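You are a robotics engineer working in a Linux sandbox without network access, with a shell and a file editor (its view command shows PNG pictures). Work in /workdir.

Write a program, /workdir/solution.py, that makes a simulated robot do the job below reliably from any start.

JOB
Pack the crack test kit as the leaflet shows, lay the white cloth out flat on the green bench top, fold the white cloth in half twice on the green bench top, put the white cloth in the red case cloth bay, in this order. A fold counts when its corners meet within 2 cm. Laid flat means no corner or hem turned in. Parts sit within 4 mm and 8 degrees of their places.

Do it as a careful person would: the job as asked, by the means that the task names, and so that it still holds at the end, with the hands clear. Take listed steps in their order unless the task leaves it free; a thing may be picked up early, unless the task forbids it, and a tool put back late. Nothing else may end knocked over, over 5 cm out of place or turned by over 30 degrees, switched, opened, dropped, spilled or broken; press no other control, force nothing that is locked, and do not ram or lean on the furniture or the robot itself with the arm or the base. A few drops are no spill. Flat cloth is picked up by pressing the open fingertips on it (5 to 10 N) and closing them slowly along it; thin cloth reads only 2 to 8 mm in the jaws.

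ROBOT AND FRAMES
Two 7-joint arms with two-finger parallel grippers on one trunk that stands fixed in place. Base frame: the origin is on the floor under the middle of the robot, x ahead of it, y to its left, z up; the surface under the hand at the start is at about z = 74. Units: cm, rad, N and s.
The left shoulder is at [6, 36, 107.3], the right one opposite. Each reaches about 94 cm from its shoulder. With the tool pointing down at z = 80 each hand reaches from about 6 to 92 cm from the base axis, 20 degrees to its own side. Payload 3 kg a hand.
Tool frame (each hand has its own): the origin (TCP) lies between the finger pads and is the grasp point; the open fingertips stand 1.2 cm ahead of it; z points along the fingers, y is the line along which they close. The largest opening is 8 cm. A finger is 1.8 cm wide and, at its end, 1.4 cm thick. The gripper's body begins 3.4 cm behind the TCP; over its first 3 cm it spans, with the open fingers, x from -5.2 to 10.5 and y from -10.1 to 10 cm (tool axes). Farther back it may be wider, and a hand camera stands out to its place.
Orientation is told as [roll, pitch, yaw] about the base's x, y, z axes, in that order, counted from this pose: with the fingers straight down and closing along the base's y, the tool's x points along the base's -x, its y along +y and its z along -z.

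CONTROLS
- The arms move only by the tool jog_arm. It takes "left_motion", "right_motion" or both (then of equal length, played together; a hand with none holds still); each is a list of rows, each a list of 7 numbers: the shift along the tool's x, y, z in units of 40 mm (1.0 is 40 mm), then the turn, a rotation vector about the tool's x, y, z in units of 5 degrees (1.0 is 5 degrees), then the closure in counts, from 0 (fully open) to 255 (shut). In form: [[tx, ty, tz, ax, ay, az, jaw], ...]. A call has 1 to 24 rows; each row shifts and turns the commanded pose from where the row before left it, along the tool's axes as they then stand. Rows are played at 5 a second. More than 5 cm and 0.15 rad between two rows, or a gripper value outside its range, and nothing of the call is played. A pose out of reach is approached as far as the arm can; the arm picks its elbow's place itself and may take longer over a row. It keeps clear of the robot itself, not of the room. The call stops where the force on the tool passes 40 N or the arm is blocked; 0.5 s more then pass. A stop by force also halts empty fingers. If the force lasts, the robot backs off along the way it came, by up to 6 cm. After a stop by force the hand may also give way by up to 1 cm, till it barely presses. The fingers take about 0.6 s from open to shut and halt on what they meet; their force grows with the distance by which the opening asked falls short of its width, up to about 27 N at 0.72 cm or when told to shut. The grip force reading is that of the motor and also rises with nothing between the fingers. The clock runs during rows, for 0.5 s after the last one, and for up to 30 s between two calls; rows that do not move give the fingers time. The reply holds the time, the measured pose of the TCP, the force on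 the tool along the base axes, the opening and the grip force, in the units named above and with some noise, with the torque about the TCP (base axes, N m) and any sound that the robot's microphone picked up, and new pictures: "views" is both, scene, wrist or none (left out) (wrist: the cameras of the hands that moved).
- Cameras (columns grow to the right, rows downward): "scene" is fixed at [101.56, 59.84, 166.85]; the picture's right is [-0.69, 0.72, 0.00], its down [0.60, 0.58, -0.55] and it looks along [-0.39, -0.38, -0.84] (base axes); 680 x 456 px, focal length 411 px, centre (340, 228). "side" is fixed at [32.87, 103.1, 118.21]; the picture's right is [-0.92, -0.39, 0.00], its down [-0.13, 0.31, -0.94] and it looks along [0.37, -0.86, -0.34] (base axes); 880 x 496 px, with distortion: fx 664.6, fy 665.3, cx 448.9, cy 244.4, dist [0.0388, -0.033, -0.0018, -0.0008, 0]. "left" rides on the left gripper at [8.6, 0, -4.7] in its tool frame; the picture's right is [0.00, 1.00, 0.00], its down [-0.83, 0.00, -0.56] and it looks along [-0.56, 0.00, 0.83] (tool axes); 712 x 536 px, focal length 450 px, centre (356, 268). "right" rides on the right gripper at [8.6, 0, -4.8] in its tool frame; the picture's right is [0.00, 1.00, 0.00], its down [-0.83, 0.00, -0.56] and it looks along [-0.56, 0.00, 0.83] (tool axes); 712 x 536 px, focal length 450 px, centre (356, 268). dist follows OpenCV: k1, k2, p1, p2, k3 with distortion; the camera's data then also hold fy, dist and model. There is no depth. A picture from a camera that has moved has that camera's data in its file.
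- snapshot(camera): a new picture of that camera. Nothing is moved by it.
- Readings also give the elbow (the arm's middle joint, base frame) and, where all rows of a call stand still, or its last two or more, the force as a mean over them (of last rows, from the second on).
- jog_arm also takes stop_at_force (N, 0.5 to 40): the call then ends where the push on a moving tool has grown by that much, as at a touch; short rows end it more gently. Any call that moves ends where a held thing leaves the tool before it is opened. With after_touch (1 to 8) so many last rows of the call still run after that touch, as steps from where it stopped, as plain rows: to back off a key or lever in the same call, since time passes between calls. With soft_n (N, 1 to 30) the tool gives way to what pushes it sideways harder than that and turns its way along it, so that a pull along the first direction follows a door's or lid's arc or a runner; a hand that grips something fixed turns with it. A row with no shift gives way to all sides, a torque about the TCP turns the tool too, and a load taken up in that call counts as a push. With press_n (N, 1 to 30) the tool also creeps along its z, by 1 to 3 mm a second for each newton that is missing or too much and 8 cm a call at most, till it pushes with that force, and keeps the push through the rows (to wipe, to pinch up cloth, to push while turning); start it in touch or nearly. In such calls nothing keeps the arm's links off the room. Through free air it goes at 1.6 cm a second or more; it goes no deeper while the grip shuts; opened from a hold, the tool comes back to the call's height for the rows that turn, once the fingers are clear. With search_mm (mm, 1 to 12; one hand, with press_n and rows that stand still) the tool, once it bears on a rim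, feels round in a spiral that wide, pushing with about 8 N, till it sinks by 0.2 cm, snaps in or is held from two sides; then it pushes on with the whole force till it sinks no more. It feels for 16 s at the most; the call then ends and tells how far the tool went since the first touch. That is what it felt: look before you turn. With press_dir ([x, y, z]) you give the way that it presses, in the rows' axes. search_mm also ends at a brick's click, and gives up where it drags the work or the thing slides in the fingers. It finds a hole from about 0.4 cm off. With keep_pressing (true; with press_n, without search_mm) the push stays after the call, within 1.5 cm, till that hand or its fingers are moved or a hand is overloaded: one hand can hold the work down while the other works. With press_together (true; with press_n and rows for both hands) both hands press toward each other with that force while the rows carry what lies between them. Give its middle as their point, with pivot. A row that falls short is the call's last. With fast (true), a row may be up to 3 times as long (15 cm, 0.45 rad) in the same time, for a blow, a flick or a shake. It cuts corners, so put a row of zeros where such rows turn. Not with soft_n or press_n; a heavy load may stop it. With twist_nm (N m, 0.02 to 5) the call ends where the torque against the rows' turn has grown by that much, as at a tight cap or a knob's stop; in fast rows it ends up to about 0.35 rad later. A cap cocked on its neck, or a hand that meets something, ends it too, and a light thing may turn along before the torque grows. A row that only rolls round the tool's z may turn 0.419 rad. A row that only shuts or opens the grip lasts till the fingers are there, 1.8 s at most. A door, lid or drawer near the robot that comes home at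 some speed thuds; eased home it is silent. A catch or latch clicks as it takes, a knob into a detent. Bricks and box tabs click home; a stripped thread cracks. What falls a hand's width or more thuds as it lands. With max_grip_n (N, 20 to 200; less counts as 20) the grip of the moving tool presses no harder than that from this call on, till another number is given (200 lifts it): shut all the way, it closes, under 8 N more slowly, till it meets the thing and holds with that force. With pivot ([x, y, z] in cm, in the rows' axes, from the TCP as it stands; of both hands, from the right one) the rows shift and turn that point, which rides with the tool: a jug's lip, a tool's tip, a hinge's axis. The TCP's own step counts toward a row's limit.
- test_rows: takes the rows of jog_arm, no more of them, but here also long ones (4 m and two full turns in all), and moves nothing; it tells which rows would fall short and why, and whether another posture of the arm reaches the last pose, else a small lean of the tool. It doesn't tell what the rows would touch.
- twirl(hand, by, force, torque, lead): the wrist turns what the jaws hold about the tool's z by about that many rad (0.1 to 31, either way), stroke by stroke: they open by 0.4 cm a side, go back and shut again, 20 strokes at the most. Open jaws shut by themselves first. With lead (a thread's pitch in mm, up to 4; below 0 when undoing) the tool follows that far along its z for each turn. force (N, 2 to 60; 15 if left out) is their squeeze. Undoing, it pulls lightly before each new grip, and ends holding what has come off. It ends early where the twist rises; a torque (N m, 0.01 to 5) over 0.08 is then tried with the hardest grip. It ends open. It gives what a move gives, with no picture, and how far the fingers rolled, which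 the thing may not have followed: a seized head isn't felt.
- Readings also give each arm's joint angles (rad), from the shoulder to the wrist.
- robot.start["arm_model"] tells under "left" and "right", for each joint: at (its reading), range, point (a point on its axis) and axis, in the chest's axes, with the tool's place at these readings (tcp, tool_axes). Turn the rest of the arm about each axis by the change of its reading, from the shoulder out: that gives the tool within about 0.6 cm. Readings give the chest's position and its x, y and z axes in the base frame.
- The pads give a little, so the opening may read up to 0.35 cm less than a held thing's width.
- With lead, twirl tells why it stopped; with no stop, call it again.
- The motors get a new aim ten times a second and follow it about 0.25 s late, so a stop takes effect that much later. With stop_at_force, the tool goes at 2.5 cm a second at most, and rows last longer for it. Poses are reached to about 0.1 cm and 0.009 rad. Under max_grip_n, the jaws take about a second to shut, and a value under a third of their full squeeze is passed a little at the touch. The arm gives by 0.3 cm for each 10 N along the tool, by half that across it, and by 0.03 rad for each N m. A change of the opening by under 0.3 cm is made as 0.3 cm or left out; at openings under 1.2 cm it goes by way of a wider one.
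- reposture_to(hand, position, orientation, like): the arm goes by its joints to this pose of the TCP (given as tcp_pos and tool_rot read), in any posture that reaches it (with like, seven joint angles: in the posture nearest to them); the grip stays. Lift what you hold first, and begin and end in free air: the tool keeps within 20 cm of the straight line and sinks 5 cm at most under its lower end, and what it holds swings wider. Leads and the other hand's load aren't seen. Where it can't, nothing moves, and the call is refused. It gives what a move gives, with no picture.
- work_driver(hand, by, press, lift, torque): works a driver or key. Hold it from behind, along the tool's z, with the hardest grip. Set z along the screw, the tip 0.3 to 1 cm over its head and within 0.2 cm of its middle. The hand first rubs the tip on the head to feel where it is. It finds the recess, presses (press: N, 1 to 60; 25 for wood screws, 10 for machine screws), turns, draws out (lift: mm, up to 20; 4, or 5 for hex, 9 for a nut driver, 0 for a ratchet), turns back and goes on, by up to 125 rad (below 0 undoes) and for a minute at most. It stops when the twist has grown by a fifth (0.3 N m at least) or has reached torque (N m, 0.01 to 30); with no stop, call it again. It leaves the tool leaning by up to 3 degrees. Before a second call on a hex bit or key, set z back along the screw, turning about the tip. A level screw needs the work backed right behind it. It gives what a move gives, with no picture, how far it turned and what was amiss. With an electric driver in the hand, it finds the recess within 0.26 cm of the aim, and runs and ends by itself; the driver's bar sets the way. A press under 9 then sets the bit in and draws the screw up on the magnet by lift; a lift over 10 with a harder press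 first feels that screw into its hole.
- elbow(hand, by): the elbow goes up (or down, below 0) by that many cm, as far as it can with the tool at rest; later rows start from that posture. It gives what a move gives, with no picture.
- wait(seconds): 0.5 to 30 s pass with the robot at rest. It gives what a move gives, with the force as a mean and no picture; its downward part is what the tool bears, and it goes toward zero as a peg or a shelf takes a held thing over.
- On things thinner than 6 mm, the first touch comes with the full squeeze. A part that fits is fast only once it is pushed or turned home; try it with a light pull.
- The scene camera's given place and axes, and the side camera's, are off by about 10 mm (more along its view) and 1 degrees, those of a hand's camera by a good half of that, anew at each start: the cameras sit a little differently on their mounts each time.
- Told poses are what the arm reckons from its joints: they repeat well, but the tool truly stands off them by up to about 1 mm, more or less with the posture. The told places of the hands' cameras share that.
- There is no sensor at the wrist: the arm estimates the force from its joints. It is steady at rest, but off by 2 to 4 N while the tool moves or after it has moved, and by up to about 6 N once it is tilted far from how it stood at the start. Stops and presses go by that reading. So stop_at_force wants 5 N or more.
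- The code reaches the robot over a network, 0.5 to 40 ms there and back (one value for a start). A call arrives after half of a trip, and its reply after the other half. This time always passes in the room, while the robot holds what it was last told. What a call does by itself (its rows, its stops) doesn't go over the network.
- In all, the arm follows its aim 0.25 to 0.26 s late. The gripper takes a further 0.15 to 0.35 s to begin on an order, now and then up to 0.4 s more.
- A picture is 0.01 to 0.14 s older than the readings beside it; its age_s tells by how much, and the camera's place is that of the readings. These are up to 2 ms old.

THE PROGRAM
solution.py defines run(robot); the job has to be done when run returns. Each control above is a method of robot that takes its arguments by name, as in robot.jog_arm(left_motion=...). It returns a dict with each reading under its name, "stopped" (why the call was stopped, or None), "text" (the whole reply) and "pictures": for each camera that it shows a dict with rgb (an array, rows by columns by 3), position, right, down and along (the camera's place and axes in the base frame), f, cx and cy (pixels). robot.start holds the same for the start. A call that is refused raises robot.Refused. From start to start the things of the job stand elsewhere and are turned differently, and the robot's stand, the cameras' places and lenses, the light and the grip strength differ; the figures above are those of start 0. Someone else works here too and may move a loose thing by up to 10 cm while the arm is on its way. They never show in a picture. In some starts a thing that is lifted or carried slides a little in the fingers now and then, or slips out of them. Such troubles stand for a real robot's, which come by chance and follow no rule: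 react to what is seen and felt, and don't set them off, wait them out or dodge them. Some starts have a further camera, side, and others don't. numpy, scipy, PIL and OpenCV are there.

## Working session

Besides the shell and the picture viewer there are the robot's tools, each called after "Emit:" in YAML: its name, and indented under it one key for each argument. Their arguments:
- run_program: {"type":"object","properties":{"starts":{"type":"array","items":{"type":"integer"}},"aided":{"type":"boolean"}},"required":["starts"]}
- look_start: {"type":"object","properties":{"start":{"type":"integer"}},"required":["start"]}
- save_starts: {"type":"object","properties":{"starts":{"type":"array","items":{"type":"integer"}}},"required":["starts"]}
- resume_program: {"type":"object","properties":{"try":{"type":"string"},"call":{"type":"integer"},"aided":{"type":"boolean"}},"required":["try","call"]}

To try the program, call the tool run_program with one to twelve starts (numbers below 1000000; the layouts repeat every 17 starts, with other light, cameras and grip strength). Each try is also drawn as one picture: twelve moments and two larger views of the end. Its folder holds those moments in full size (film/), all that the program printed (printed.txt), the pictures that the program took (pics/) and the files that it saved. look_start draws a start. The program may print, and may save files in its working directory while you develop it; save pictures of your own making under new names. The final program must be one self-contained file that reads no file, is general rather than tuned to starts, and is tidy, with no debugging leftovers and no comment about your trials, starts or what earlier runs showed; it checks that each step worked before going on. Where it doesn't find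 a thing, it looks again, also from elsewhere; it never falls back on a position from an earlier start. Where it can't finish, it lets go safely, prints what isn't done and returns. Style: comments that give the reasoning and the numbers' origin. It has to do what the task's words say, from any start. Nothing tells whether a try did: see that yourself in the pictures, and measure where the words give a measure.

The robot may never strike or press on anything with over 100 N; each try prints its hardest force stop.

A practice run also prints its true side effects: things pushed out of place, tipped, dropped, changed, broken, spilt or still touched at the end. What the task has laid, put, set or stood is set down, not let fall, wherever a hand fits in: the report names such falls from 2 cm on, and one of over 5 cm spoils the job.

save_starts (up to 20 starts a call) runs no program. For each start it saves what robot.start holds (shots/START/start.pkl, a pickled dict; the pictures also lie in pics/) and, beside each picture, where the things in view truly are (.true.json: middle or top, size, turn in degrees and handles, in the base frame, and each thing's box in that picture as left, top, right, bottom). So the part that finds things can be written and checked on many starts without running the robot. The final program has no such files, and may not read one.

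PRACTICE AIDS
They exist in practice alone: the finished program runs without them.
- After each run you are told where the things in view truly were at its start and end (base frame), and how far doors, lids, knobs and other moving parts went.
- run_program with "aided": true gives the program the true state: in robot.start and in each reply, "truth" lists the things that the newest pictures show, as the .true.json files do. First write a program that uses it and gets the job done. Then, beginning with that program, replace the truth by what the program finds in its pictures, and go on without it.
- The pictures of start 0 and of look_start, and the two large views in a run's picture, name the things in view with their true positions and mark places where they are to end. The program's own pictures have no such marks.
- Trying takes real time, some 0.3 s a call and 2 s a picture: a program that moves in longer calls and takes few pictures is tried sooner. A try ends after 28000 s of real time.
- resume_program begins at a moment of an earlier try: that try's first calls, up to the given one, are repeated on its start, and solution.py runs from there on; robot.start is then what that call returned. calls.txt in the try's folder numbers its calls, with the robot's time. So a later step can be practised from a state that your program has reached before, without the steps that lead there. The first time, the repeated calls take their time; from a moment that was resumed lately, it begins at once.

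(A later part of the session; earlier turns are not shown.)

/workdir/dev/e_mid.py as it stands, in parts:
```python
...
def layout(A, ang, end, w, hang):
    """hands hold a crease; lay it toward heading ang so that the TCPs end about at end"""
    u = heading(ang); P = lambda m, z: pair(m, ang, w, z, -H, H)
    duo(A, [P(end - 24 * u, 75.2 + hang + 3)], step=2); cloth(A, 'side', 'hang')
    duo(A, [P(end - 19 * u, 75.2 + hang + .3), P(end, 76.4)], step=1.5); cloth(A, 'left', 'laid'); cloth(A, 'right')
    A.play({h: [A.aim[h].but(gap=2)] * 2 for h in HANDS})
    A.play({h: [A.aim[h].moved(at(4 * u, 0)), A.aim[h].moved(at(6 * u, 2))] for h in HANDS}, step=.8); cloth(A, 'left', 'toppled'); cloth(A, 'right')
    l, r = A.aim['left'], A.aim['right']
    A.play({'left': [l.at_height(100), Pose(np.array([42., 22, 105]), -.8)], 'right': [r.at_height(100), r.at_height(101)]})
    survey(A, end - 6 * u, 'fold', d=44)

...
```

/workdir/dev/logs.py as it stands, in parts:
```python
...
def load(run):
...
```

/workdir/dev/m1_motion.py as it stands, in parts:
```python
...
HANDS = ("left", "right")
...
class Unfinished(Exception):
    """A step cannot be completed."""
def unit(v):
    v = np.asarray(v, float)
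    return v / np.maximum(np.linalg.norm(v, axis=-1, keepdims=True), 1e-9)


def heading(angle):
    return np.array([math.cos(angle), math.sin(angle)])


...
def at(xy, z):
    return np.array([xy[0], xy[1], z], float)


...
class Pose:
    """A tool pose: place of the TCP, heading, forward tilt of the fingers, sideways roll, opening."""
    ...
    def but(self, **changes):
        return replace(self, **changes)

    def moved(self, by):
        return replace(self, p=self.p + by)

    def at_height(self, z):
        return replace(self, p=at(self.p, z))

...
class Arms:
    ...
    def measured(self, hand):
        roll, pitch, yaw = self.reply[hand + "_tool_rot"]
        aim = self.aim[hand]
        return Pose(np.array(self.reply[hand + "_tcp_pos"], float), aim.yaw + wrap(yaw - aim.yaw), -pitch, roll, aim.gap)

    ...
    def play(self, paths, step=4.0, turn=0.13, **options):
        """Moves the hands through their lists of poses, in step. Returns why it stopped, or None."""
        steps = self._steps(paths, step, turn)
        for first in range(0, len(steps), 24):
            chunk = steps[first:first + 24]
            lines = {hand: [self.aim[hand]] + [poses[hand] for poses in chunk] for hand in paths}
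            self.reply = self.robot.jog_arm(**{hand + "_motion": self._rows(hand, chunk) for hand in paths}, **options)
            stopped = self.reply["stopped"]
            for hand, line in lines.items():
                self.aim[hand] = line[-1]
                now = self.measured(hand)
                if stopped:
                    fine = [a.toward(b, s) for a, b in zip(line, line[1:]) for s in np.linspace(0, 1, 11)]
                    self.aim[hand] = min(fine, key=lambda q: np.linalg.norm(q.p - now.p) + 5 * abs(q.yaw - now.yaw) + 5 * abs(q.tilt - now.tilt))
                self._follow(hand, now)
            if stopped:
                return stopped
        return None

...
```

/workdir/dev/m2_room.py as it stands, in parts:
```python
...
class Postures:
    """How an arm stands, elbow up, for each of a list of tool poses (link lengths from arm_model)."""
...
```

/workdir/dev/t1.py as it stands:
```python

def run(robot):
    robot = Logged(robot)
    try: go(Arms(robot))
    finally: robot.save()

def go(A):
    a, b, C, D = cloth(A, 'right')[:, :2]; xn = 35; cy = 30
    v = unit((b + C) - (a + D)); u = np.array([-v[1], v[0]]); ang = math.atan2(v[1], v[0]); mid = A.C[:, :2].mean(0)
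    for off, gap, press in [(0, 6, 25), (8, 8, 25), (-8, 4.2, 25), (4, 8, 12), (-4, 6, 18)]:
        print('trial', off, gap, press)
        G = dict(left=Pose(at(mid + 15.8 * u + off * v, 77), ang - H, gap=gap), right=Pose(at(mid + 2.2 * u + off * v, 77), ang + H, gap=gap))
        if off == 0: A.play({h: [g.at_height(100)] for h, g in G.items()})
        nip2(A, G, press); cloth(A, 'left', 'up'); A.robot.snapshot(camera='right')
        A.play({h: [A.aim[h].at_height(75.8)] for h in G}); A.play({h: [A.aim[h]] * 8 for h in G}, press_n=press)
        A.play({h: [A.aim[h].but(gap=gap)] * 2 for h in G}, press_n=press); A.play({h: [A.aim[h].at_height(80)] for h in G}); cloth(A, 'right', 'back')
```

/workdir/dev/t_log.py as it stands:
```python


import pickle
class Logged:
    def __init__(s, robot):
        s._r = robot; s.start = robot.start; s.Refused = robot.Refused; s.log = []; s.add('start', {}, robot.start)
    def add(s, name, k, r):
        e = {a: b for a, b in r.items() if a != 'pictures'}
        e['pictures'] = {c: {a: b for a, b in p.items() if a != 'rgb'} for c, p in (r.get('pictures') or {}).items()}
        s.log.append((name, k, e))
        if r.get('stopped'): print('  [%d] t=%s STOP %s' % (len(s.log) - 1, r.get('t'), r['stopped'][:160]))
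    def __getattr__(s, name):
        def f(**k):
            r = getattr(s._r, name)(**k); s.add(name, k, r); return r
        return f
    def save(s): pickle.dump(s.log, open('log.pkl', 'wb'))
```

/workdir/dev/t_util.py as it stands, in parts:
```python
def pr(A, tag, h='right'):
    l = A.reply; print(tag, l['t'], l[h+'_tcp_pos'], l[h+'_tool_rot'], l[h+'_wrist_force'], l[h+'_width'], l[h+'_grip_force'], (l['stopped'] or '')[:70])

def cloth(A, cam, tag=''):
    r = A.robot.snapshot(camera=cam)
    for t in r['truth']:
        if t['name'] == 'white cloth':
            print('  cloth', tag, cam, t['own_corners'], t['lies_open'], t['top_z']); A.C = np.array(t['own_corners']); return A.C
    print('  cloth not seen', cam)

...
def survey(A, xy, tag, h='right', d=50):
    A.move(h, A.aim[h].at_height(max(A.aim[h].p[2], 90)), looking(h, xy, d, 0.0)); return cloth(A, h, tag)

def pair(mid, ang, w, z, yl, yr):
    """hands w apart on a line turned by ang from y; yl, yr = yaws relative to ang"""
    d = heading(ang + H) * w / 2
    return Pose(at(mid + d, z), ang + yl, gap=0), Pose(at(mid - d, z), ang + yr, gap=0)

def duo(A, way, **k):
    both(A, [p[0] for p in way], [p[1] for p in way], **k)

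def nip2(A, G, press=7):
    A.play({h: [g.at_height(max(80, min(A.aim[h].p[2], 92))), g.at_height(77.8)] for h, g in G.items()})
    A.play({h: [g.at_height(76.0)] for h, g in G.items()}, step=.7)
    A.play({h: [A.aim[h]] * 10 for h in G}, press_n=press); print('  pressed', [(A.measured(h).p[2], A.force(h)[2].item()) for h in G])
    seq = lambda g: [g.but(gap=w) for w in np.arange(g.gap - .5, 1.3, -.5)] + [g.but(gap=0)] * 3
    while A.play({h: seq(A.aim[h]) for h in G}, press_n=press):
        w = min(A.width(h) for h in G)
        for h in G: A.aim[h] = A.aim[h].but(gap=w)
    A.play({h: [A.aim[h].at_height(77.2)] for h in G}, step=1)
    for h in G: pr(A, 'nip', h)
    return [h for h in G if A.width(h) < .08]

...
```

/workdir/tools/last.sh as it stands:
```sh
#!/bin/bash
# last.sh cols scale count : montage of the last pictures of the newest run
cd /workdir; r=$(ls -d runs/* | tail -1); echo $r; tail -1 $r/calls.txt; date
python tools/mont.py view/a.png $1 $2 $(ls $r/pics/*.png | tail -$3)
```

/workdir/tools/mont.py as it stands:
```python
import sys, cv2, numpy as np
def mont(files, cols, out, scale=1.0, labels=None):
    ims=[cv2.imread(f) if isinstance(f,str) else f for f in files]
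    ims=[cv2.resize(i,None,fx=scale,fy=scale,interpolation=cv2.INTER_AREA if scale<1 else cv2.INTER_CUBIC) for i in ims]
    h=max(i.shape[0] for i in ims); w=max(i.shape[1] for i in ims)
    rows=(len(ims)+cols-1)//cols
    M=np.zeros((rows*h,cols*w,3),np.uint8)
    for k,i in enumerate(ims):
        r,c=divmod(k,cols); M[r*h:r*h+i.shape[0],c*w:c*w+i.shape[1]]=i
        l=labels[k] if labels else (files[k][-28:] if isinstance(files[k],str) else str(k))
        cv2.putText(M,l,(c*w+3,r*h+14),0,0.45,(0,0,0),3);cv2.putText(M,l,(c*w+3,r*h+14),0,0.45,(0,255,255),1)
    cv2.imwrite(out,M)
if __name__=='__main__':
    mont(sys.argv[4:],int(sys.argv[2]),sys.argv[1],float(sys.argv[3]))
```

View /workdir/view/a.png

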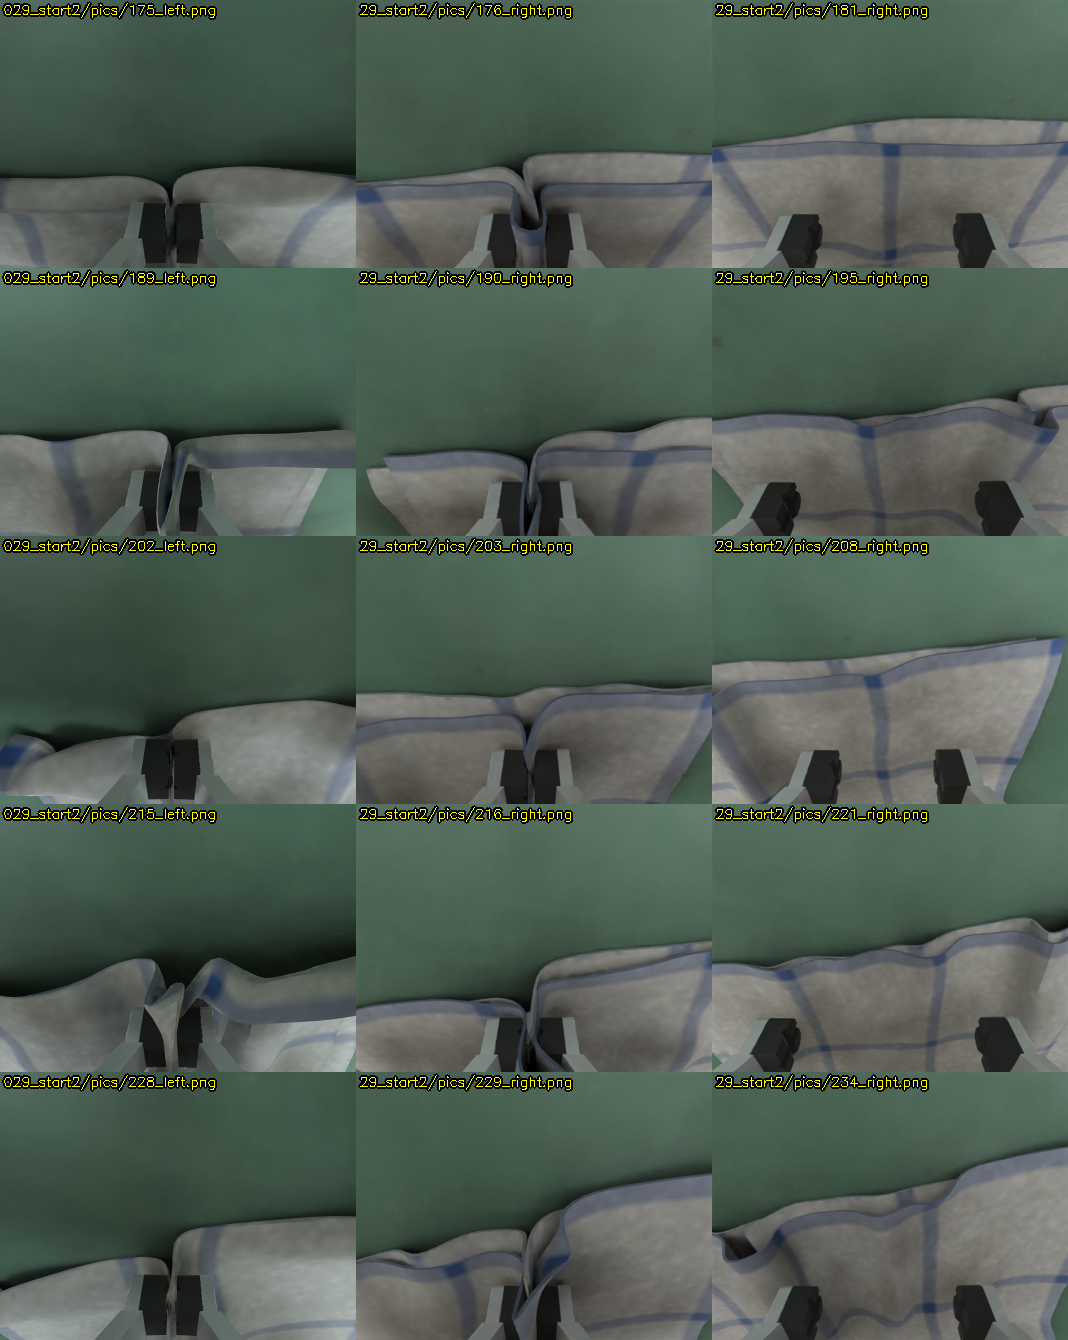

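```bash
cd /workdir
python - <<'E'
s=open('dev/t_util.py').read()
s=s.replace("np.arange(g.gap - .5, 1.3, -.5)] + [g.but(gap=0)] * 3\n    while","np.arange(g.gap - .5, 1.3, -1.0)] + [g.but(gap=0)] * 2\n    while")
s=s.replace("    A.play({h: [A.aim[h].at_height(77.2)] for h in G}, step=1)\n","    A.play({h: [A.aim[h].at_height(77.0 + press * .05)] for h in G}, step=1)\n")
open('dev/t_util.py','w').write(s)
s=open('dev/e_mid.py').read()
s=s[:s.index('def go(A)')].replace("d=44","d=34").replace("gap=2)","gap=2.6)").replace("P(end, 76.4)","P(end, 76.8)")
s+='''def fold2(A):
    a, b, C, D = cloth(A, 'right')[:, :2]; xn = 35; cy = 30
    v = unit((b + C) - (a + D)); u = np.array([-v[1], v[0]]); ang = math.atan2(v[1], v[0]); mid = A.C[:, :2].mean(0)
    G = dict(left=Pose(at(mid + 15.8 * u, 77), ang - H, gap=6.5), right=Pose(at(mid + 2.2 * u, 77), ang + H, gap=6.5))
    A.play({h: [g.at_height(100)] for h, g in G.items()})
    nip2(A, G, 20); cloth(A, 'left', 'up'); A.robot.snapshot(camera='right')
    l, r = A.aim['left'], A.aim['right']; mid = (l.p + r.p)[:2] / 2; w = np.linalg.norm(l.p - r.p)
    duo(A, [pair(mid, ang, w, 94, -H, H)], step=2); cloth(A, 'side', 'hang')
    layout(A, 0, np.array([xn + 27., cy - 42]), w, 15.3)

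def go(A):
    fold2(A)
'''
open('dev/t1.py','w').write(s)
E
cat dev/m1_motion.py dev/m2_room.py dev/t_log.py dev/t_util.py dev/t1.py > solution.py
```

```text
(no output)
```

Emit:
resume_program:
  try: "026_start2"
  call: 133
  aided: true

```text
start 2: the program ran to its end; ended at 286 s after 23 calls; force stops 0; side effects: none; picture: runs/030_start2/film.png
truly, at the start (base frame, cm): blue cleaner can middle [62.7, -0.9, 81.5], turned 39.0 degrees; red dye can middle [53.6, 5.8, 81.5], turned -50.0 degrees; white developer can middle [44.2, 0.7, 81.5], turned -156.0 degrees; inspection torch middle [71.4, 9.2, 79.6], turned 99.0 degrees; stand magnifier middle [55.2, -7.4, 76.3], turned -77.0 degrees; brass block brush middle [42.8, -10.8, 76.0], turned -20.0 degrees; white cloth middle [60.1, -25.0, 74.6], its own corners [[48.9, -22.8, 74.2], [40.4, -38.3, 74.1], [73.2, -30.1, 74.1], [80.2, -10.2, 74.1]], 54% lying open; green bench top top [65.5, 0.0, 74.0], turned -90.0 degrees; red case cloth bay top [50.9, 33.8, 74.4], turned -90.0 degrees; red case middle [55.5, 30.0, 76.4], turned -90.0 degrees; test kit leaflet middle [86.1, 32.7, 87.3], turned -89.0 degrees
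truly, at the end (base frame, cm): blue cleaner can middle [67.4, 40.4, 81.9], turned 62.0 degrees; red dye can middle [67.4, 30.9, 81.9], turned -28.0 degrees; white developer can middle [67.4, 21.4, 81.9], turned -134.0 degrees; inspection torch middle [59.6, 18.5, 80.0], turned 122.0 degrees; stand magnifier middle [53.3, 18.7, 76.7], turned -54.0 degrees; brass block brush middle [44.7, 18.7, 76.4], turned -90.0 degrees; white cloth middle [56.0, -12.5, 74.5], its own corners [[45.3, -21.2, 74.2], [49.1, -20.1, 74.1], [45.5, -18.7, 74.1], [45.0, -20.4, 74.1]], 28% lying open; green bench top top [65.5, 0.0, 74.0], turned -90.0 degrees; red case cloth bay top [50.9, 33.9, 74.4], turned -90.0 degrees; red case middle [55.5, 30.0, 76.4], turned -90.0 degrees
  cloth  right [[38.5, -1.2, 74.1], [58.1, -32.9, 74.2], [59.5, -33.4, 74.1], [38.7, -1.8, 74.1]] 0.52 75.6
  pressed [(np.float64(75.35), 16.07), (np.float64(75.46), 16.13)]
nip 264.4 [62.03, -8.9, 76.89] [0.002, -0.004, -2.576] [-1.0, -1.3, 0.7] 0.36 20.0 
nip 264.4 [50.44, -16.02, 77.12] [0.002, 0.0, 0.569] [1.6, -1.8, 1.3] 0.44 2.8 
  cloth up left [[39.5, -2.8, 74.1], [57.1, -30.2, 74.2], [58.7, -30.7, 74.1], [39.7, -3.2, 74.1]] 0.45 77.7
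L 266.8 [61.98, -8.69, 93.93] [0.002, -0.004, -2.576] [0.3, -1.3, 1.1] 0.36 19.7 
R 266.8 [50.55, -16.12, 94.12] [0.0, 0.0, 0.569] [-0.2, -1.2, -0.1] 0.44 3.2 
  cloth hang side [[47.3, -17.2, 75.9], [50.3, -19.5, 77.4], [50.9, -18.8, 75.7], [48.6, -17.4, 75.3]] 0.08 94.6
L 269.9 [38.09, -5.14, 93.37] [0.004, -0.004, -1.571] [0.5, -1.3, 0.7] 0.36 20.0 
R 269.9 [38.02, -18.78, 93.57] [0.004, -0.004, 1.572] [-1.5, -0.8, -0.7] 0.44 3.2 
  cloth hang side [[36.5, -22.1, 75.4], [39.3, -20.7, 76.8], [38.8, -20.0, 74.9], [36.6, -21.3, 74.7]] 0.06 94.1
L 274.6 [62.07, -5.17, 76.66] [0.002, -0.004, -1.573] [-0.8, -0.3, 2.0] 0.38 19.7 
R 274.6 [62.03, -18.75, 76.76] [0.005, -0.001, 1.569] [-1.0, -0.7, 1.8] 0.44 3.0 
  cloth laid left [[45.1, -22.1, 74.1], [49.0, -20.6, 74.1], [45.3, -19.3, 74.1], [44.7, -21.4, 74.1]] 0.25 77.4
  cloth  right [[45.1, -22.1, 74.1], [49.0, -20.6, 74.1], [45.3, -19.3, 74.1], [44.7, -21.4, 74.1]] 0.25 77.4
  cloth toppled left [[45.3, -21.2, 74.2], [49.1, -20.1, 74.1], [45.5, -18.7, 74.1], [45.0, -20.4, 74.1]] 0.28 76.2
  cloth  right [[45.3, -21.2, 74.2], [49.1, -20.1, 74.1], [45.5, -18.7, 74.1], [45.0, -20.4, 74.1]] 0.28 76.2
  cloth fold right [[45.3, -21.2, 74.2], [49.1, -20.1, 74.1], [45.5, -18.7, 74.1], [45.0, -20.4, 74.1]] 0.28 76.2
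```

```bash
cd /workdir; bash tools/last.sh 3 0.7 9
```

```text
runs/030_start2
156 286.5 s snapshot
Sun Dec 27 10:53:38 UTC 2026
```

View /workdir/view/a.png

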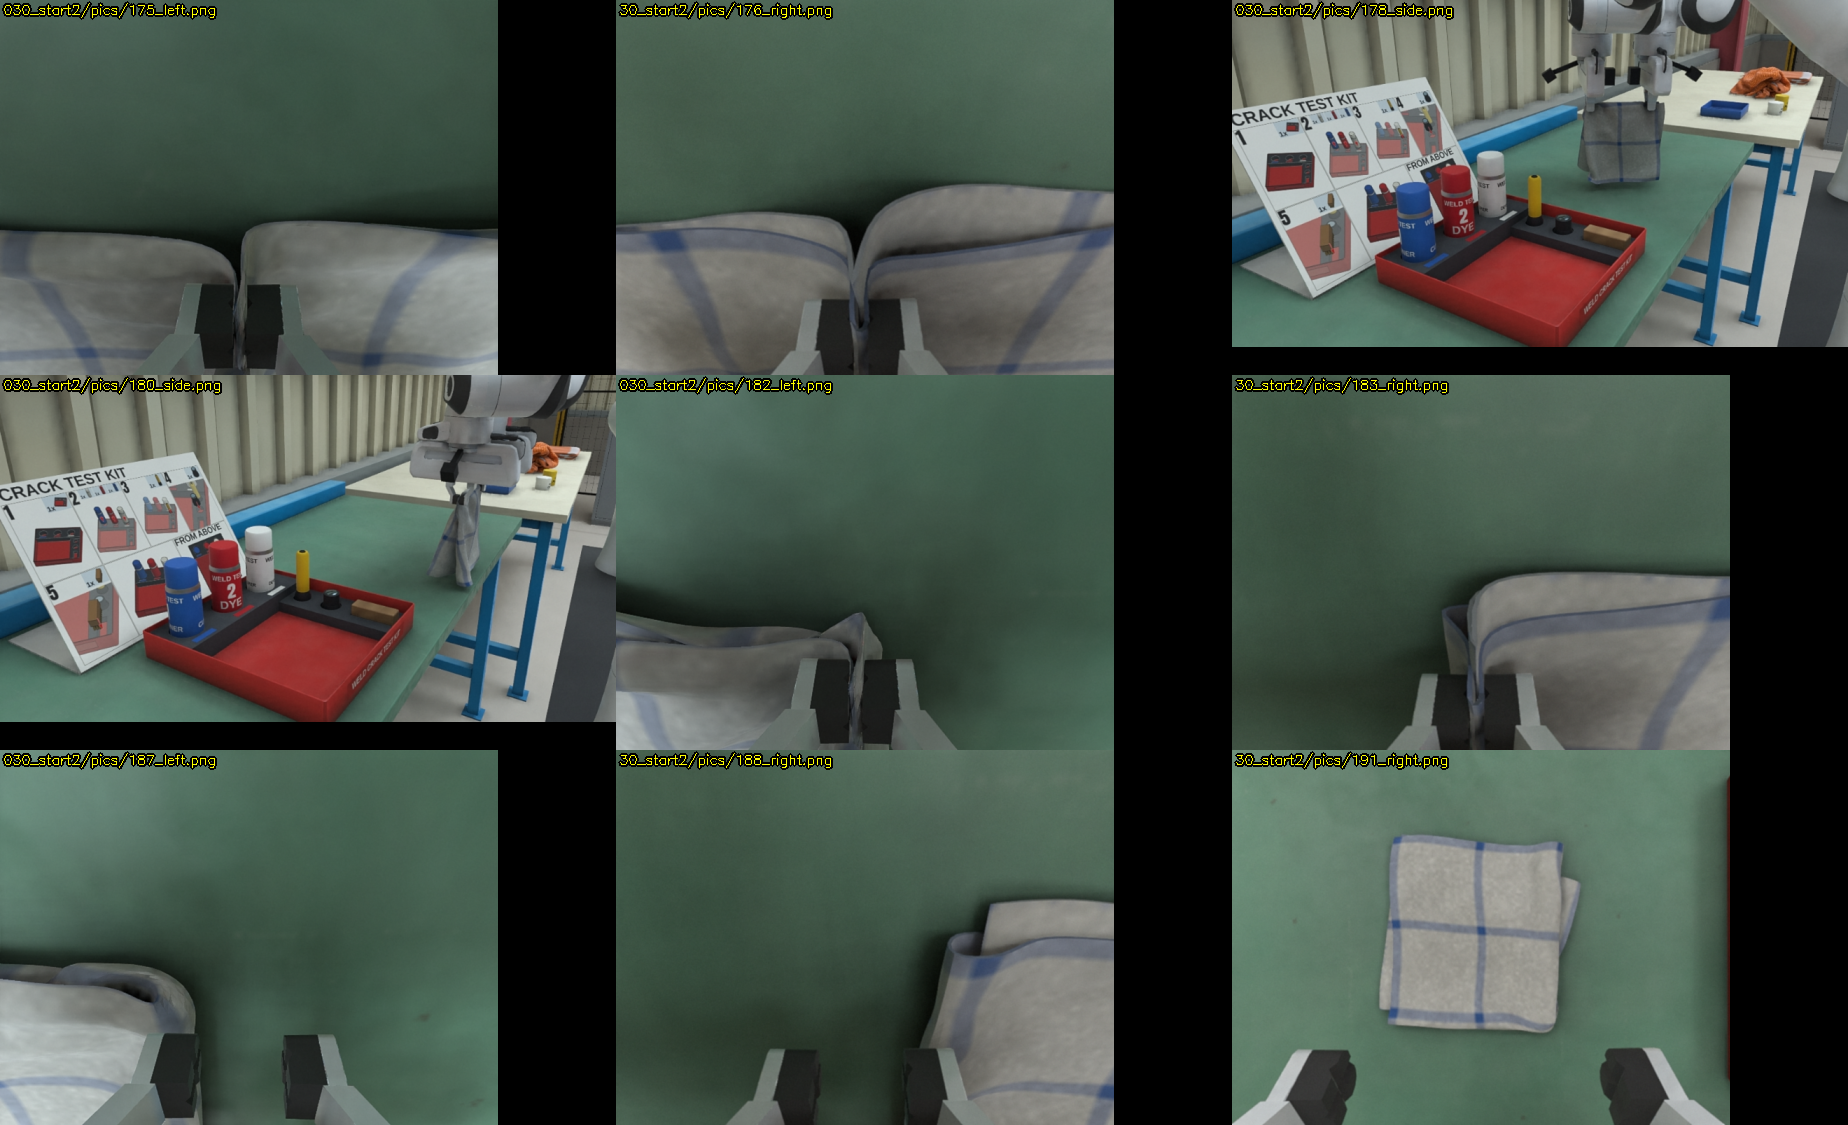

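```bash
cd /workdir
cat > dev/t1.py <<'E'

def run(robot):
    robot = Logged(robot)
    try: go(Arms(robot))
    finally: robot.save()

xn = 35; cy = 30
def wipe(A, ang0, y, ang, dist):
    l, r = A.aim['left'], A.aim['right']; mid = (l.p + r.p)[:2] / 2; w = np.linalg.norm(l.p - r.p)
    P = lambda m, z, a=0: pair(np.array(m), a, w, z, -H, H)
    duo(A, [P(mid, 95, ang0)], step=2); duo(A, [P((xn - 2.5, y), 95)], step=2.5); cloth(A, 'side', 'hang')
    duo(A, [P((xn - 2.5, y), 83), P((xn + 3, y), 77.5), P((xn + 18, y), 77.0)], step=1.5); cloth(A, 'side', 'in')
    way = []; m = np.array([xn + 18., y])
    for s in np.linspace(0, 1, 7)[1:]:
        m = m + dist / 6 * heading(ang * s + ang * .9); way.append(P(m, 76.8, ang * s))
    duo(A, way, step=1.5); cloth(A, 'left', 'laid'); A.robot.snapshot(camera='right'); u = heading(ang)
    A.play({h: [A.aim[h].but(gap=2.6)] * 2 for h in HANDS})
    A.play({h: [A.aim[h].moved(at(4 * u, 0)), A.aim[h].moved(at(6 * u, 2))] for h in HANDS}, step=.8)
    l, r = A.aim['left'], A.aim['right']
    A.play({'left': [l.at_height(100), Pose(np.array([42., 22, 105]), -.8)], 'right': [r.at_height(100), r.at_height(101)]})
    survey(A, m - 6 * u, 'fold', d=40)

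def fold1(A):
    a, b, C, D = cloth(A, 'right')[:, :2]
    G = dict(left=Pose(at((a + D) / 2 + [.2, -1.6], 77), -H, 0, gap=6), right=Pose(at((b + C) / 2 + [.5, 1.6], 77), H, 0, gap=6))
    A.play({h: [g.at_height(100)] for h, g in G.items()}); nip2(A, G, 12); cloth(A, 'left', 'up'); A.robot.snapshot(camera='right')
    wipe(A, 0, -22, .7, 16)

def fold2(A):
    a, b, C, D = A.C[:, :2]
    v = unit((b + C) - (a + D)); u = np.array([-v[1], v[0]]); ang = math.atan2(v[1], v[0]); mid = A.C[:, :2].mean(0) - .35 * v
    G = dict(left=Pose(at(mid + 15.8 * u, 77), ang - H, gap=6.5), right=Pose(at(mid + 2.2 * u, 77), ang + H, gap=6.5))
    A.play({h: [g.at_height(100)] for h, g in G.items()})
    nip2(A, G, 20); cloth(A, 'left', 'up'); A.robot.snapshot(camera='right')
    wipe(A, ang, -12, 0, 5)

def go(A):
    fold1(A); fold2(A)
E
cat dev/m1_motion.py dev/m2_room.py dev/t_log.py dev/t_util.py dev/t1.py > solution.py
```

```text
(no output)
```

Emit:
resume_program:
  try: "014_start2"
  call: 110
  aided: true

```text
start 2: the program crashed; ended at 222 s after 14 calls; force stops 0; side effects: kit cloth is still touched; picture: runs/031_start2/film.png
truly, at the start (base frame, cm): blue cleaner can middle [62.7, -0.9, 81.5], turned 39.0 degrees; red dye can middle [53.6, 5.8, 81.5], turned -50.0 degrees; white developer can middle [44.2, 0.7, 81.5], turned -156.0 degrees; inspection torch middle [71.4, 9.2, 79.6], turned 99.0 degrees; stand magnifier middle [55.2, -7.4, 76.3], turned -77.0 degrees; brass block brush middle [42.8, -10.8, 76.0], turned -20.0 degrees; white cloth middle [60.1, -25.0, 74.6], its own corners [[48.9, -22.8, 74.2], [40.4, -38.3, 74.1], [73.2, -30.1, 74.1], [80.2, -10.2, 74.1]], 54% lying open; green bench top top [65.5, 0.0, 74.0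], turned -90.0 degrees; red case cloth bay top [50.9, 33.8, 74.4], turned -90.0 degrees; red case middle [55.5, 30.0, 76.4], turned -90.0 degrees; test kit leaflet middle [86.1, 32.7, 87.3], turned -89.0 degrees
truly, at the end (base frame, cm): blue cleaner can middle [67.4, 40.4, 81.9], turned 62.0 degrees; red dye can middle [67.4, 30.9, 81.9], turned -28.0 degrees; white developer can middle [67.4, 21.4, 81.9], turned -134.0 degrees; inspection torch middle [59.6, 18.5, 80.0], turned 122.0 degrees; stand magnifier middle [53.3, 18.7, 76.7], turned -54.0 degrees; brass block brush middle [44.7, 18.7, 76.4], turned -90.0 degrees; white cloth middle [32.7, -21.8, 82.3], its own corners [[32.1, -3.3, 73.6], [31.8, -40.5, 74.2], [32.6, -40.5, 74.6], [32.4, -3.2, 74.0]], 9% lying open; green bench top top [65.5, 0.0, 74.0], turned -90.0 degrees; red case cloth bay top [50.9, 33.9, 74.4], turned -90.0 degrees
75.8, -32.8, 75.1], [75.6, 3.6, 74.1]] 0.98 75.1
  pressed [(np.float64(75.33), 9.58), (np.float64(75.39), 8.97)]
nip 214.6 [57.5, 1.72, 77.01] [0.003, -0.003, -1.571] [-1.0, -1.1, 0.9] 0.3 5.8 
nip 214.6 [57.92, -31.76, 77.11] [0.004, 0.005, 1.569] [-1.0, 0.4, -0.6] 0.32 2.5 
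  cloth up left [[42.9, 4.2, 74.1], [42.4, -33.1, 74.1], [70.9, -33.7, 74.8], [72.9, 3.4, 74.1]] 0.81 77.7
L 217.1 [57.66, 1.75, 95.09] [0.003, -0.003, -1.571] [-0.6, -1.8, 0.9] 0.3 5.7 
R 217.1 [57.77, -31.67, 95.04] [0.004, 0.005, 1.569] [-0.3, -0.1, 1.3] 0.32 2.6 
L 220.8 [32.37, -5.11, 94.95] [0.003, -0.002, -1.571] [-0.2, -1.1, 1.7] 0.3 5.7 
R 220.8 [32.56, -38.5, 95.15] [0.004, 0.005, 1.569] [-1.3, -1.9, 1.4] 0.32 3.3 
  cloth hang side [[31.8, -3.0, 77.6], [31.6, -40.3, 77.8], [32.4, -40.3, 78.1], [32.0, -3.0, 78.0]] 0.09 95.6
Traceback (most recent call last):
  File "solution.py", line 370, in run
    try: go(Arms(robot))
         ~~^^^^^^^^^^^^^
  File "solution.py", line 404, in go
    fold1(A); fold2(A)
    ~~~~~^^^
  File "solution.py", line 393, in fold1
    wipe(A, 0, -22, .7, 16)
    ~~~~^^^^^^^^^^^^^^^^^^^
  File "solution.py", line 378, in wipe
    duo(A, [P((xn - 2.5, y), 83), P((xn + 3, y), 77.5), P((xn + 18, y), 77.0)], step=1.5); cloth(A, 'side', 'in')
    ~~~^^^^^^^^^^^^^^^^^^^^^^^^^^^^^^^^^^^^^^^^^^^^^^^^^^^^^^^^^^^^^^^^^^^^^^^^^^^^^^^^^^
  File "solution.py", line 346, in duo
    both(A, [p[0] for p in way], [p[1] for p in way], **k)
    ~~~~^^^^^^^^^^^^^^^^^^^^^^^^^^^^^^^^^^^^^^^^^^^^^^^^^^
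  File "solution.py", line 303, in both
    A.play({'left': l, 'right': r}, **k); pr(A, 'L', 'left'); pr(A, 'R')
    ~~~~~~^^^^^^^^^^^^^^^^^^^^^^^^^^^^^^
  File "solution.py", line 134, in play
    self.reply = self.robot.jog_arm(**{hand + "_motion": self._rows(hand, chunk) for hand in paths}, **options)
                 ~~~~~~~~~~~~~~~~~~^^^^^^^^^^^^^^^^^^^^^^^^^^^^^^^^^^^^^^^^^^^^^^^^^^^^^^^^^^^^^^^^^^^^^^^^^^^^
  File "solution.py", line 277, in f
    r = getattr(s._r, name)(**k); s.add(name, k, r); return r
Refused: row 1 steps farther than a row can; nothing moved
```

```bash
cd /workdir; bash tools/last.sh 4 0.55 14
```

```text
runs/031_start2
123 222.0 s jog_arm
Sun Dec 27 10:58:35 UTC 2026
```

View /workdir/view/a.png

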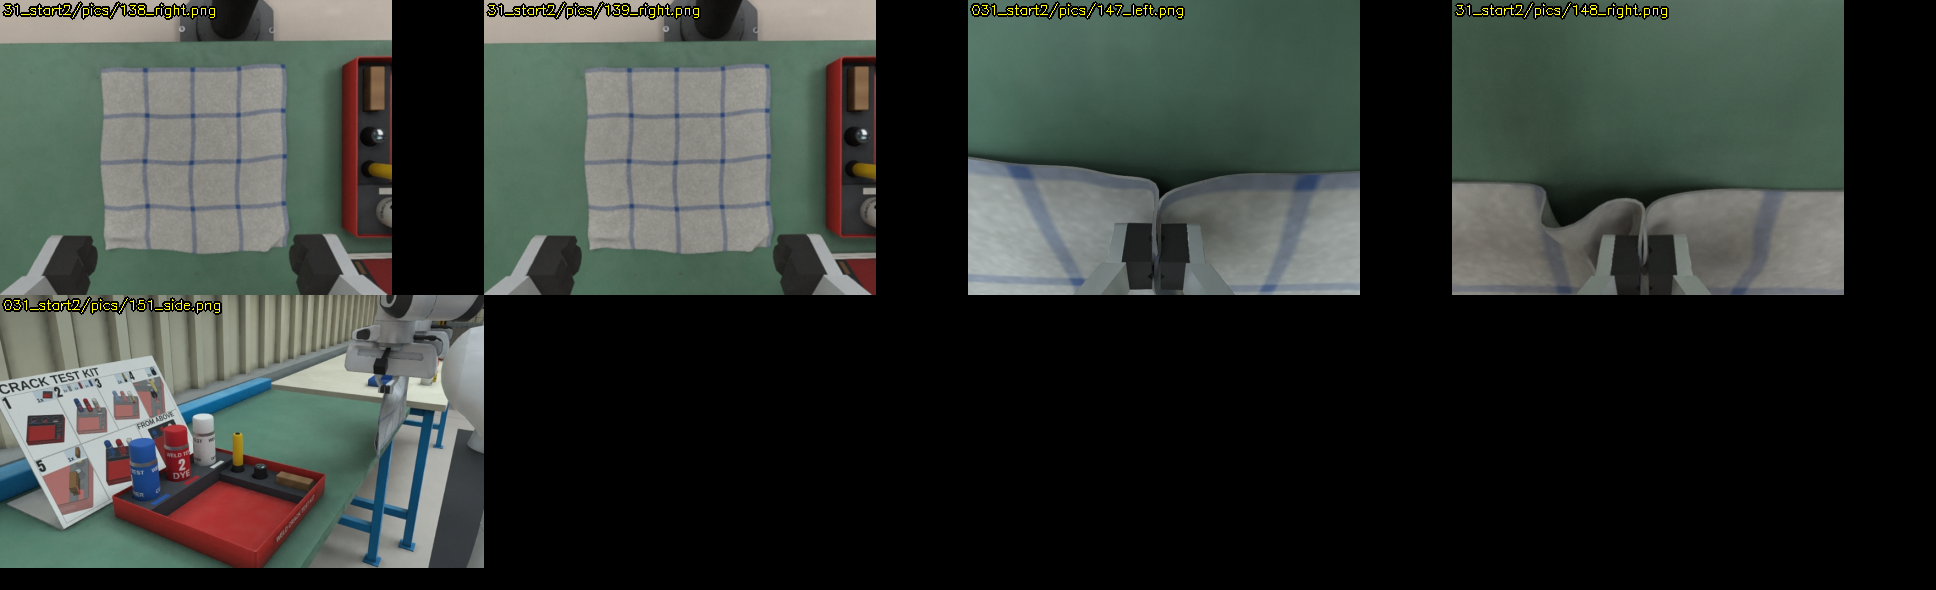

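```bash
cd /workdir; python - <<'E'
import pickle
L=pickle.load(open('runs/031_start2/log.pkl','rb'))
n,k,r=L[-1]; print(n,len(k['left_motion'])); print(r['text'][:1500])
E
```

```text
jog_arm 24
t: 222.0
left_tcp_pos: [32.46, -5.14, 90.99]
left_tool_rot: [0.003, -0.002, -1.571]
left_wrist_force: [0.2, -1.3, 1.4]
left_moment: [0.03, 0.1, 0.29]
left_width: 0.3
left_grip_force: 5.7
left_joint angles: [1.553, 0.101, -0.546, 2.431, 0.087, 0.621, -0.634]
left_elbow: [10.52, 25.8, 138.02]
right_tcp_pos: [32.59, -38.68, 91.54]
right_tool_rot: [0.004, 0.005, 1.569]
right_wrist_force: [-0.6, 0.6, 1.3]
right_moment: [-0.09, -0.05, -0.13]
right_width: 0.32
right_grip_force: 3.1
right_joint angles: [0.71, -1.016, -1.098, 3.032, -1.044, 1.073, -0.969]
right_elbow: [-8.1, -57.8, 127.2]
right hand out of reach, approached as far as the arm can: row 3 (row 3: the arm would meet the robot's body; short by 0.4 cm and 0.0 rad)
left joints allow a turn about the tool's z of: [2.967, -3.316]
right joints allow a turn about the tool's z of: [2.967, 0.0]
chest position: [0.01, -0.0, 107.3]
chest axes: [[1.0, 0.0, 0.0], [0.0, 1.0, -0.0001], [0.0, 0.0001, 1.0]]
```

```bash
cd /workdir
python - <<'E'
import json,glob,numpy as np
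for i in range(17):
    T={}
    for f in glob.glob(f'shots/{i}/pics/*.true.json'):
        d=json.load(open(f)); d=d if isinstance(d,list) else d.get('things',d.get('truth'))
        for t in d: T[t['name']]=t
    c=T['red case']['centre']; cl=T.get('white cloth'); lf=T.get('test kit leaflet')
    print(i,np.round(c[:2],1),'leaf',lf and np.round(np.array(lf['centre'][:2])-c[:2],0),'cloth',cl and np.round(np.array(cl['own_corners'])[:,:2]).astype(int).tolist())
E
```

```text
0 [60.5 35. ] leaf None cloth [[53, -20], [47, -37], [78, -23], [82, -3]]
1 [55.5 25. ] leaf [29.  9.] cloth [[45, -31], [34, -46], [68, -42], [78, -23]]
2 [55.5 30. ] leaf [31.  3.] cloth [[49, -23], [40, -38], [73, -30], [80, -10]]
3 [50.5 20. ] leaf [28.  8.] cloth [[41, -34], [32, -50], [65, -41], [72, -21]]
4 [55.5 30. ] leaf [31.  0.] cloth [[52, -27], [41, -41], [75, -37], [84, -18]]
5 [55.5 35. ] leaf [30. -1.] cloth [[49, -25], [39, -39], [72, -34], [82, -16]]
6 [60.5 35. ] leaf [31.  6.] cloth [[51, -28], [46, -45], [76, -30], [78, -9]]
7 [55.5 25. ] leaf [28.  8.] cloth [[50, -37], [46, -54], [75, -38], [77, -17]]
8 [65.5 35. ] leaf None cloth [[54, -21], [46, -36], [78, -27], [84, -6]]
9 [60.5 35. ] leaf None cloth [[51, -26], [43, -42], [75, -32], [81, -11]]
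10 [50.5 25. ] leaf [30. 11.] cloth [[47, -30], [34, -42], [68, -44], [81, -28]]
11 [60.5 20. ] leaf [30.  5.] cloth [[54, -34], [45, -49], [78, -43], [86, -24]]
12 [60.5 35. ] leaf None cloth [[51, -21], [40, -35], [74, -32], [84, -14]]
13 [50.5 20. ] leaf [29.  7.] cloth [[39, -36], [31, -52], [64, -42], [70, -22]]
14 [45.5 35. ] leaf [29. 10.] cloth [[40, -22], [32, -37], [64, -27], [70, -7]]
15 [55.5 40. ] leaf None cloth [[49, -16], [41, -32], [73, -23], [80, -2]]
16 [60.5 30. ] leaf [30.  9.] cloth [[53, -28], [44, -43], [76, -37], [85, -17]]
```

```bash
cd /workdir; python - <<'E'
s=open('dev/m1_motion.py').read()
s=s.replace("""            stopped = self.reply["stopped"]
""","""            stopped = self.reply["stopped"]
            if "press_n" not in options and any(np.linalg.norm(self.measured(hand).p - line[-1].p) > 2.0 for hand, line in lines.items()):
                stopped = stopped or "the arm fell short"
""")
open('dev/m1_motion.py','w').write(s)
s=open('dev/t_util.py').read()
s=s.replace("def pair(mid, ang, w, z, yl, yr):","def pair(mid, ang, w, z, yl, yr, lean=0):").replace("ang + yl, gap=0), Pose(at(mid - d, z), ang + yr, gap=0)","ang + yl, 0, -lean, gap=0), Pose(at(mid - d, z), ang + yr, 0, lean, gap=0)")
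s=s.replace("    A.play({'left': l, 'right': r}, **k); pr(A, 'L', 'left'); pr(A, 'R')","    s = A.play({'left': l, 'right': r}, **k)\n    if s: pr(A, 'L', 'left'); pr(A, 'R'); print(A.reply['text'][-500:]); raise Unfinished(s)")
open('dev/t_util.py','w').write(s)
s=open('dev/t1.py').read()
s=s.replace("P = lambda m, z, a=0: pair(np.array(m), a, w, z, -H, H)","P = lambda m, z, a=0, lean=.4: pair(np.array(m), a, w, z, -H, H, lean)")
s=s.replace("duo(A, [P(mid, 95, ang0)], step=2)","duo(A, [P(mid, 95, ang0, 0)], step=2)")
s=s.replace("P((xn + 3, y), 77.5), P((xn + 18, y), 77.0)]","P((xn + 3, y), 77.5), P((xn + 18, y), 77.0)]")
s=s.replace("    fold1(A); fold2(A)","    wipe(A, 0, -17, .7, 9); fold2(A)").replace("heading(ang * s + ang * .9)","heading(ang * s)")
s=s.replace("A.aim[h].moved(at(4 * u, 0)), A.aim[h].moved(at(6 * u, 2))","A.aim[h].moved(at(3 * u, .3)), A.aim[h].moved(at(5 * u, 2.5))").replace("[l.at_height(100), ","[l.at_height(100).but(roll=0), ").replace("[r.at_height(100), r.at_height(101)]","[r.at_height(100).but(roll=0), r.at_height(101).but(roll=0)]")
open('dev/t1.py','w').write(s)
E
cat dev/m1_motion.py dev/m2_room.py dev/t_log.py dev/t_util.py dev/t1.py > solution.py
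python - <<'E'
from solution import *
for xn,y in [(35,-17),(30,-17),(25,-5),(45,-5)]:
  for lean in (0,.4,.6):
    o=[]
    for x,z,a in [(-2.5,95,0),(-2.5,83,0),(3,77.5,0),(18,77,0),(26,77,.7)]:
        l,r=pair(np.array([xn+x,y]),a,33.5,z,-H,H,lean); o.append((Postures('left',[l]).spare[0],Postures('right',[r]).spare[0]))
    print(xn,y,lean,np.round(o,0).tolist())
E
```

```text
35 -17 0 [[8.0, -7.0], [7.0, -9.0], [6.0, -2.0], [8.0, 6.0], [8.0, 8.0]]
35 -17 0.4 [[7.0, 1.0], [5.0, -0.0], [5.0, 6.0], [7.0, 8.0], [4.0, 6.0]]
35 -17 0.6 [[7.0, 5.0], [7.0, 4.0], [7.0, 8.0], [7.0, 8.0], [5.0, 2.0]]
30 -17 0 [[7.0, -12.0], [6.0, -14.0], [5.0, -7.0], [7.0, 5.0], [7.0, 8.0]]
30 -17 0.4 [[7.0, -3.0], [4.0, -5.0], [4.0, 1.0], [6.0, 8.0], [4.0, 8.0]]
30 -17 0.6 [[7.0, 1.0], [6.0, -1.0], [6.0, 5.0], [7.0, 8.0], [5.0, 7.0]]
25 -5 0 [[-5.0, -12.0], [-6.0, -14.0], [-1.0, -7.0], [5.0, 4.0], [5.0, 8.0]]
25 -5 0.4 [[1.0, -5.0], [-0.0, -6.0], [3.0, -0.0], [4.0, 8.0], [3.0, 8.0]]
25 -5 0.6 [[4.0, -1.0], [3.0, -2.0], [5.0, 4.0], [7.0, 7.0], [4.0, 8.0]]
45 -5 0 [[8.0, 5.0], [7.0, 4.0], [6.0, 5.0], [8.0, 8.0], [8.0, 1.0]]
45 -5 0.4 [[8.0, 8.0], [6.0, 8.0], [5.0, 8.0], [8.0, 8.0], [6.0, -6.0]]
45 -5 0.6 [[8.0, 8.0], [8.0, 8.0], [8.0, 8.0], [5.0, 8.0], [6.0, -10.0]]
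```

Emit:
resume_program:
  try: "031_start2"
  call: 120
  aided: true

```text
start 2: the program ran to its end; ended at 288 s after 36 calls; force stops 0; side effects: none; picture: runs/032_start2/film.png
truly, at the start (base frame, cm): blue cleaner can middle [62.7, -0.9, 81.5], turned 39.0 degrees; red dye can middle [53.6, 5.8, 81.5], turned -50.0 degrees; white developer can middle [44.2, 0.7, 81.5], turned -156.0 degrees; inspection torch middle [71.4, 9.2, 79.6], turned 99.0 degrees; stand magnifier middle [55.2, -7.4, 76.3], turned -77.0 degrees; brass block brush middle [42.8, -10.8, 76.0], turned -20.0 degrees; white cloth middle [60.1, -25.0, 74.6], its own corners [[48.9, -22.8, 74.2], [40.4, -38.3, 74.1], [73.2, -30.1, 74.1], [80.2, -10.2, 74.1]], 54% lying open; green bench top top [65.5, 0.0, 74.0], turned -90.0 degrees; red case cloth bay top [50.9, 33.8, 74.4], turned -90.0 degrees; red case middle [55.5, 30.0, 76.4], turned -90.0 degrees; test kit leaflet middle [86.1, 32.7, 87.3], turned -89.0 degrees
truly, at the end (base frame, cm): blue cleaner can middle [67.4, 40.4, 81.9], turned 62.0 degrees; red dye can middle [67.4, 30.9, 81.9], turned -28.0 degrees; white developer can middle [67.4, 21.4, 81.9], turned -134.0 degrees; inspection torch middle [59.6, 18.5, 80.0], turned 122.0 degrees; stand magnifier middle [53.3, 18.7, 76.7], turned -54.0 degrees; brass block brush middle [44.7, 18.7, 76.4], turned -90.0 degrees; white cloth middle [50.6, -12.2, 74.5], its own corners [[42.5, -21.0, 74.7], [41.9, -20.9, 74.1], [41.6, -21.2, 74.7], [40.3, -19.0, 74.1]], 27% lying open; green bench top top [65.5, 0.0, 74.0], turned -90.0 degrees; red case cloth bay top [50.9, 33.9, 74.4], turned -90.0 degrees; red case middle [55.5, 30.0, 76.4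], turned -90.0 degrees
  cloth hang side [[30.6, 2.0, 77.7], [29.8, -35.4, 77.9], [30.7, -35.3, 77.8], [30.8, 2.0, 78.1]] 0.12 95.5
  cloth in side [[37.2, 2.1, 74.3], [37.0, -35.2, 74.3], [36.8, -35.1, 74.1], [37.5, 2.6, 74.1]] 0.49 77.6
  cloth laid left [[36.8, -8.7, 74.3], [60.5, -37.6, 74.3], [60.2, -37.7, 74.1], [36.7, -8.1, 74.1]] 0.49 77.4
  cloth fold right [[36.8, -8.8, 74.3], [60.5, -37.6, 74.3], [60.2, -37.7, 74.1], [36.7, -8.2, 74.1]] 0.51 75.6
  pressed [(np.float64(75.39), 16.18), (np.float64(75.48), 16.01)]
nip 263.9 [60.44, -12.7, 76.95] [0.001, 0.0, -2.459] [-0.6, -1.0, 0.9] 0.36 19.7 
nip 263.9 [49.99, -21.43, 77.17] [0.0, 0.0, 0.679] [-1.0, -1.8, 0.2] 0.42 3.6 
  cloth up left [[39.1, -10.7, 74.4], [59.1, -34.3, 74.3], [59.6, -34.8, 74.1], [39.0, -9.9, 74.1]] 0.43 78.5
  cloth hang side [[30.2, -21.3, 79.4], [33.4, -21.0, 77.8], [32.4, -21.1, 77.4], [30.6, -19.7, 77.2]] 0.06 96.2
  cloth in side [[37.6, -20.9, 74.7], [36.9, -20.9, 74.1], [36.6, -21.1, 74.6], [35.3, -18.9, 74.2]] 0.24 78.3
  cloth laid left [[42.5, -21.0, 74.7], [41.9, -20.9, 74.1], [41.6, -21.2, 74.6], [40.3, -19.0, 74.2]] 0.24 78.1
  cloth fold right [[42.5, -21.0, 74.7], [41.9, -20.9, 74.1], [41.6, -21.2, 74.7], [40.3, -19.0, 74.1]] 0.27 76.4
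```

```bash
cd /workdir; bash tools/last.sh 4 0.55 12
```

```text
runs/032_start2
156 287.7 s snapshot
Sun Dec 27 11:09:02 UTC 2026
```

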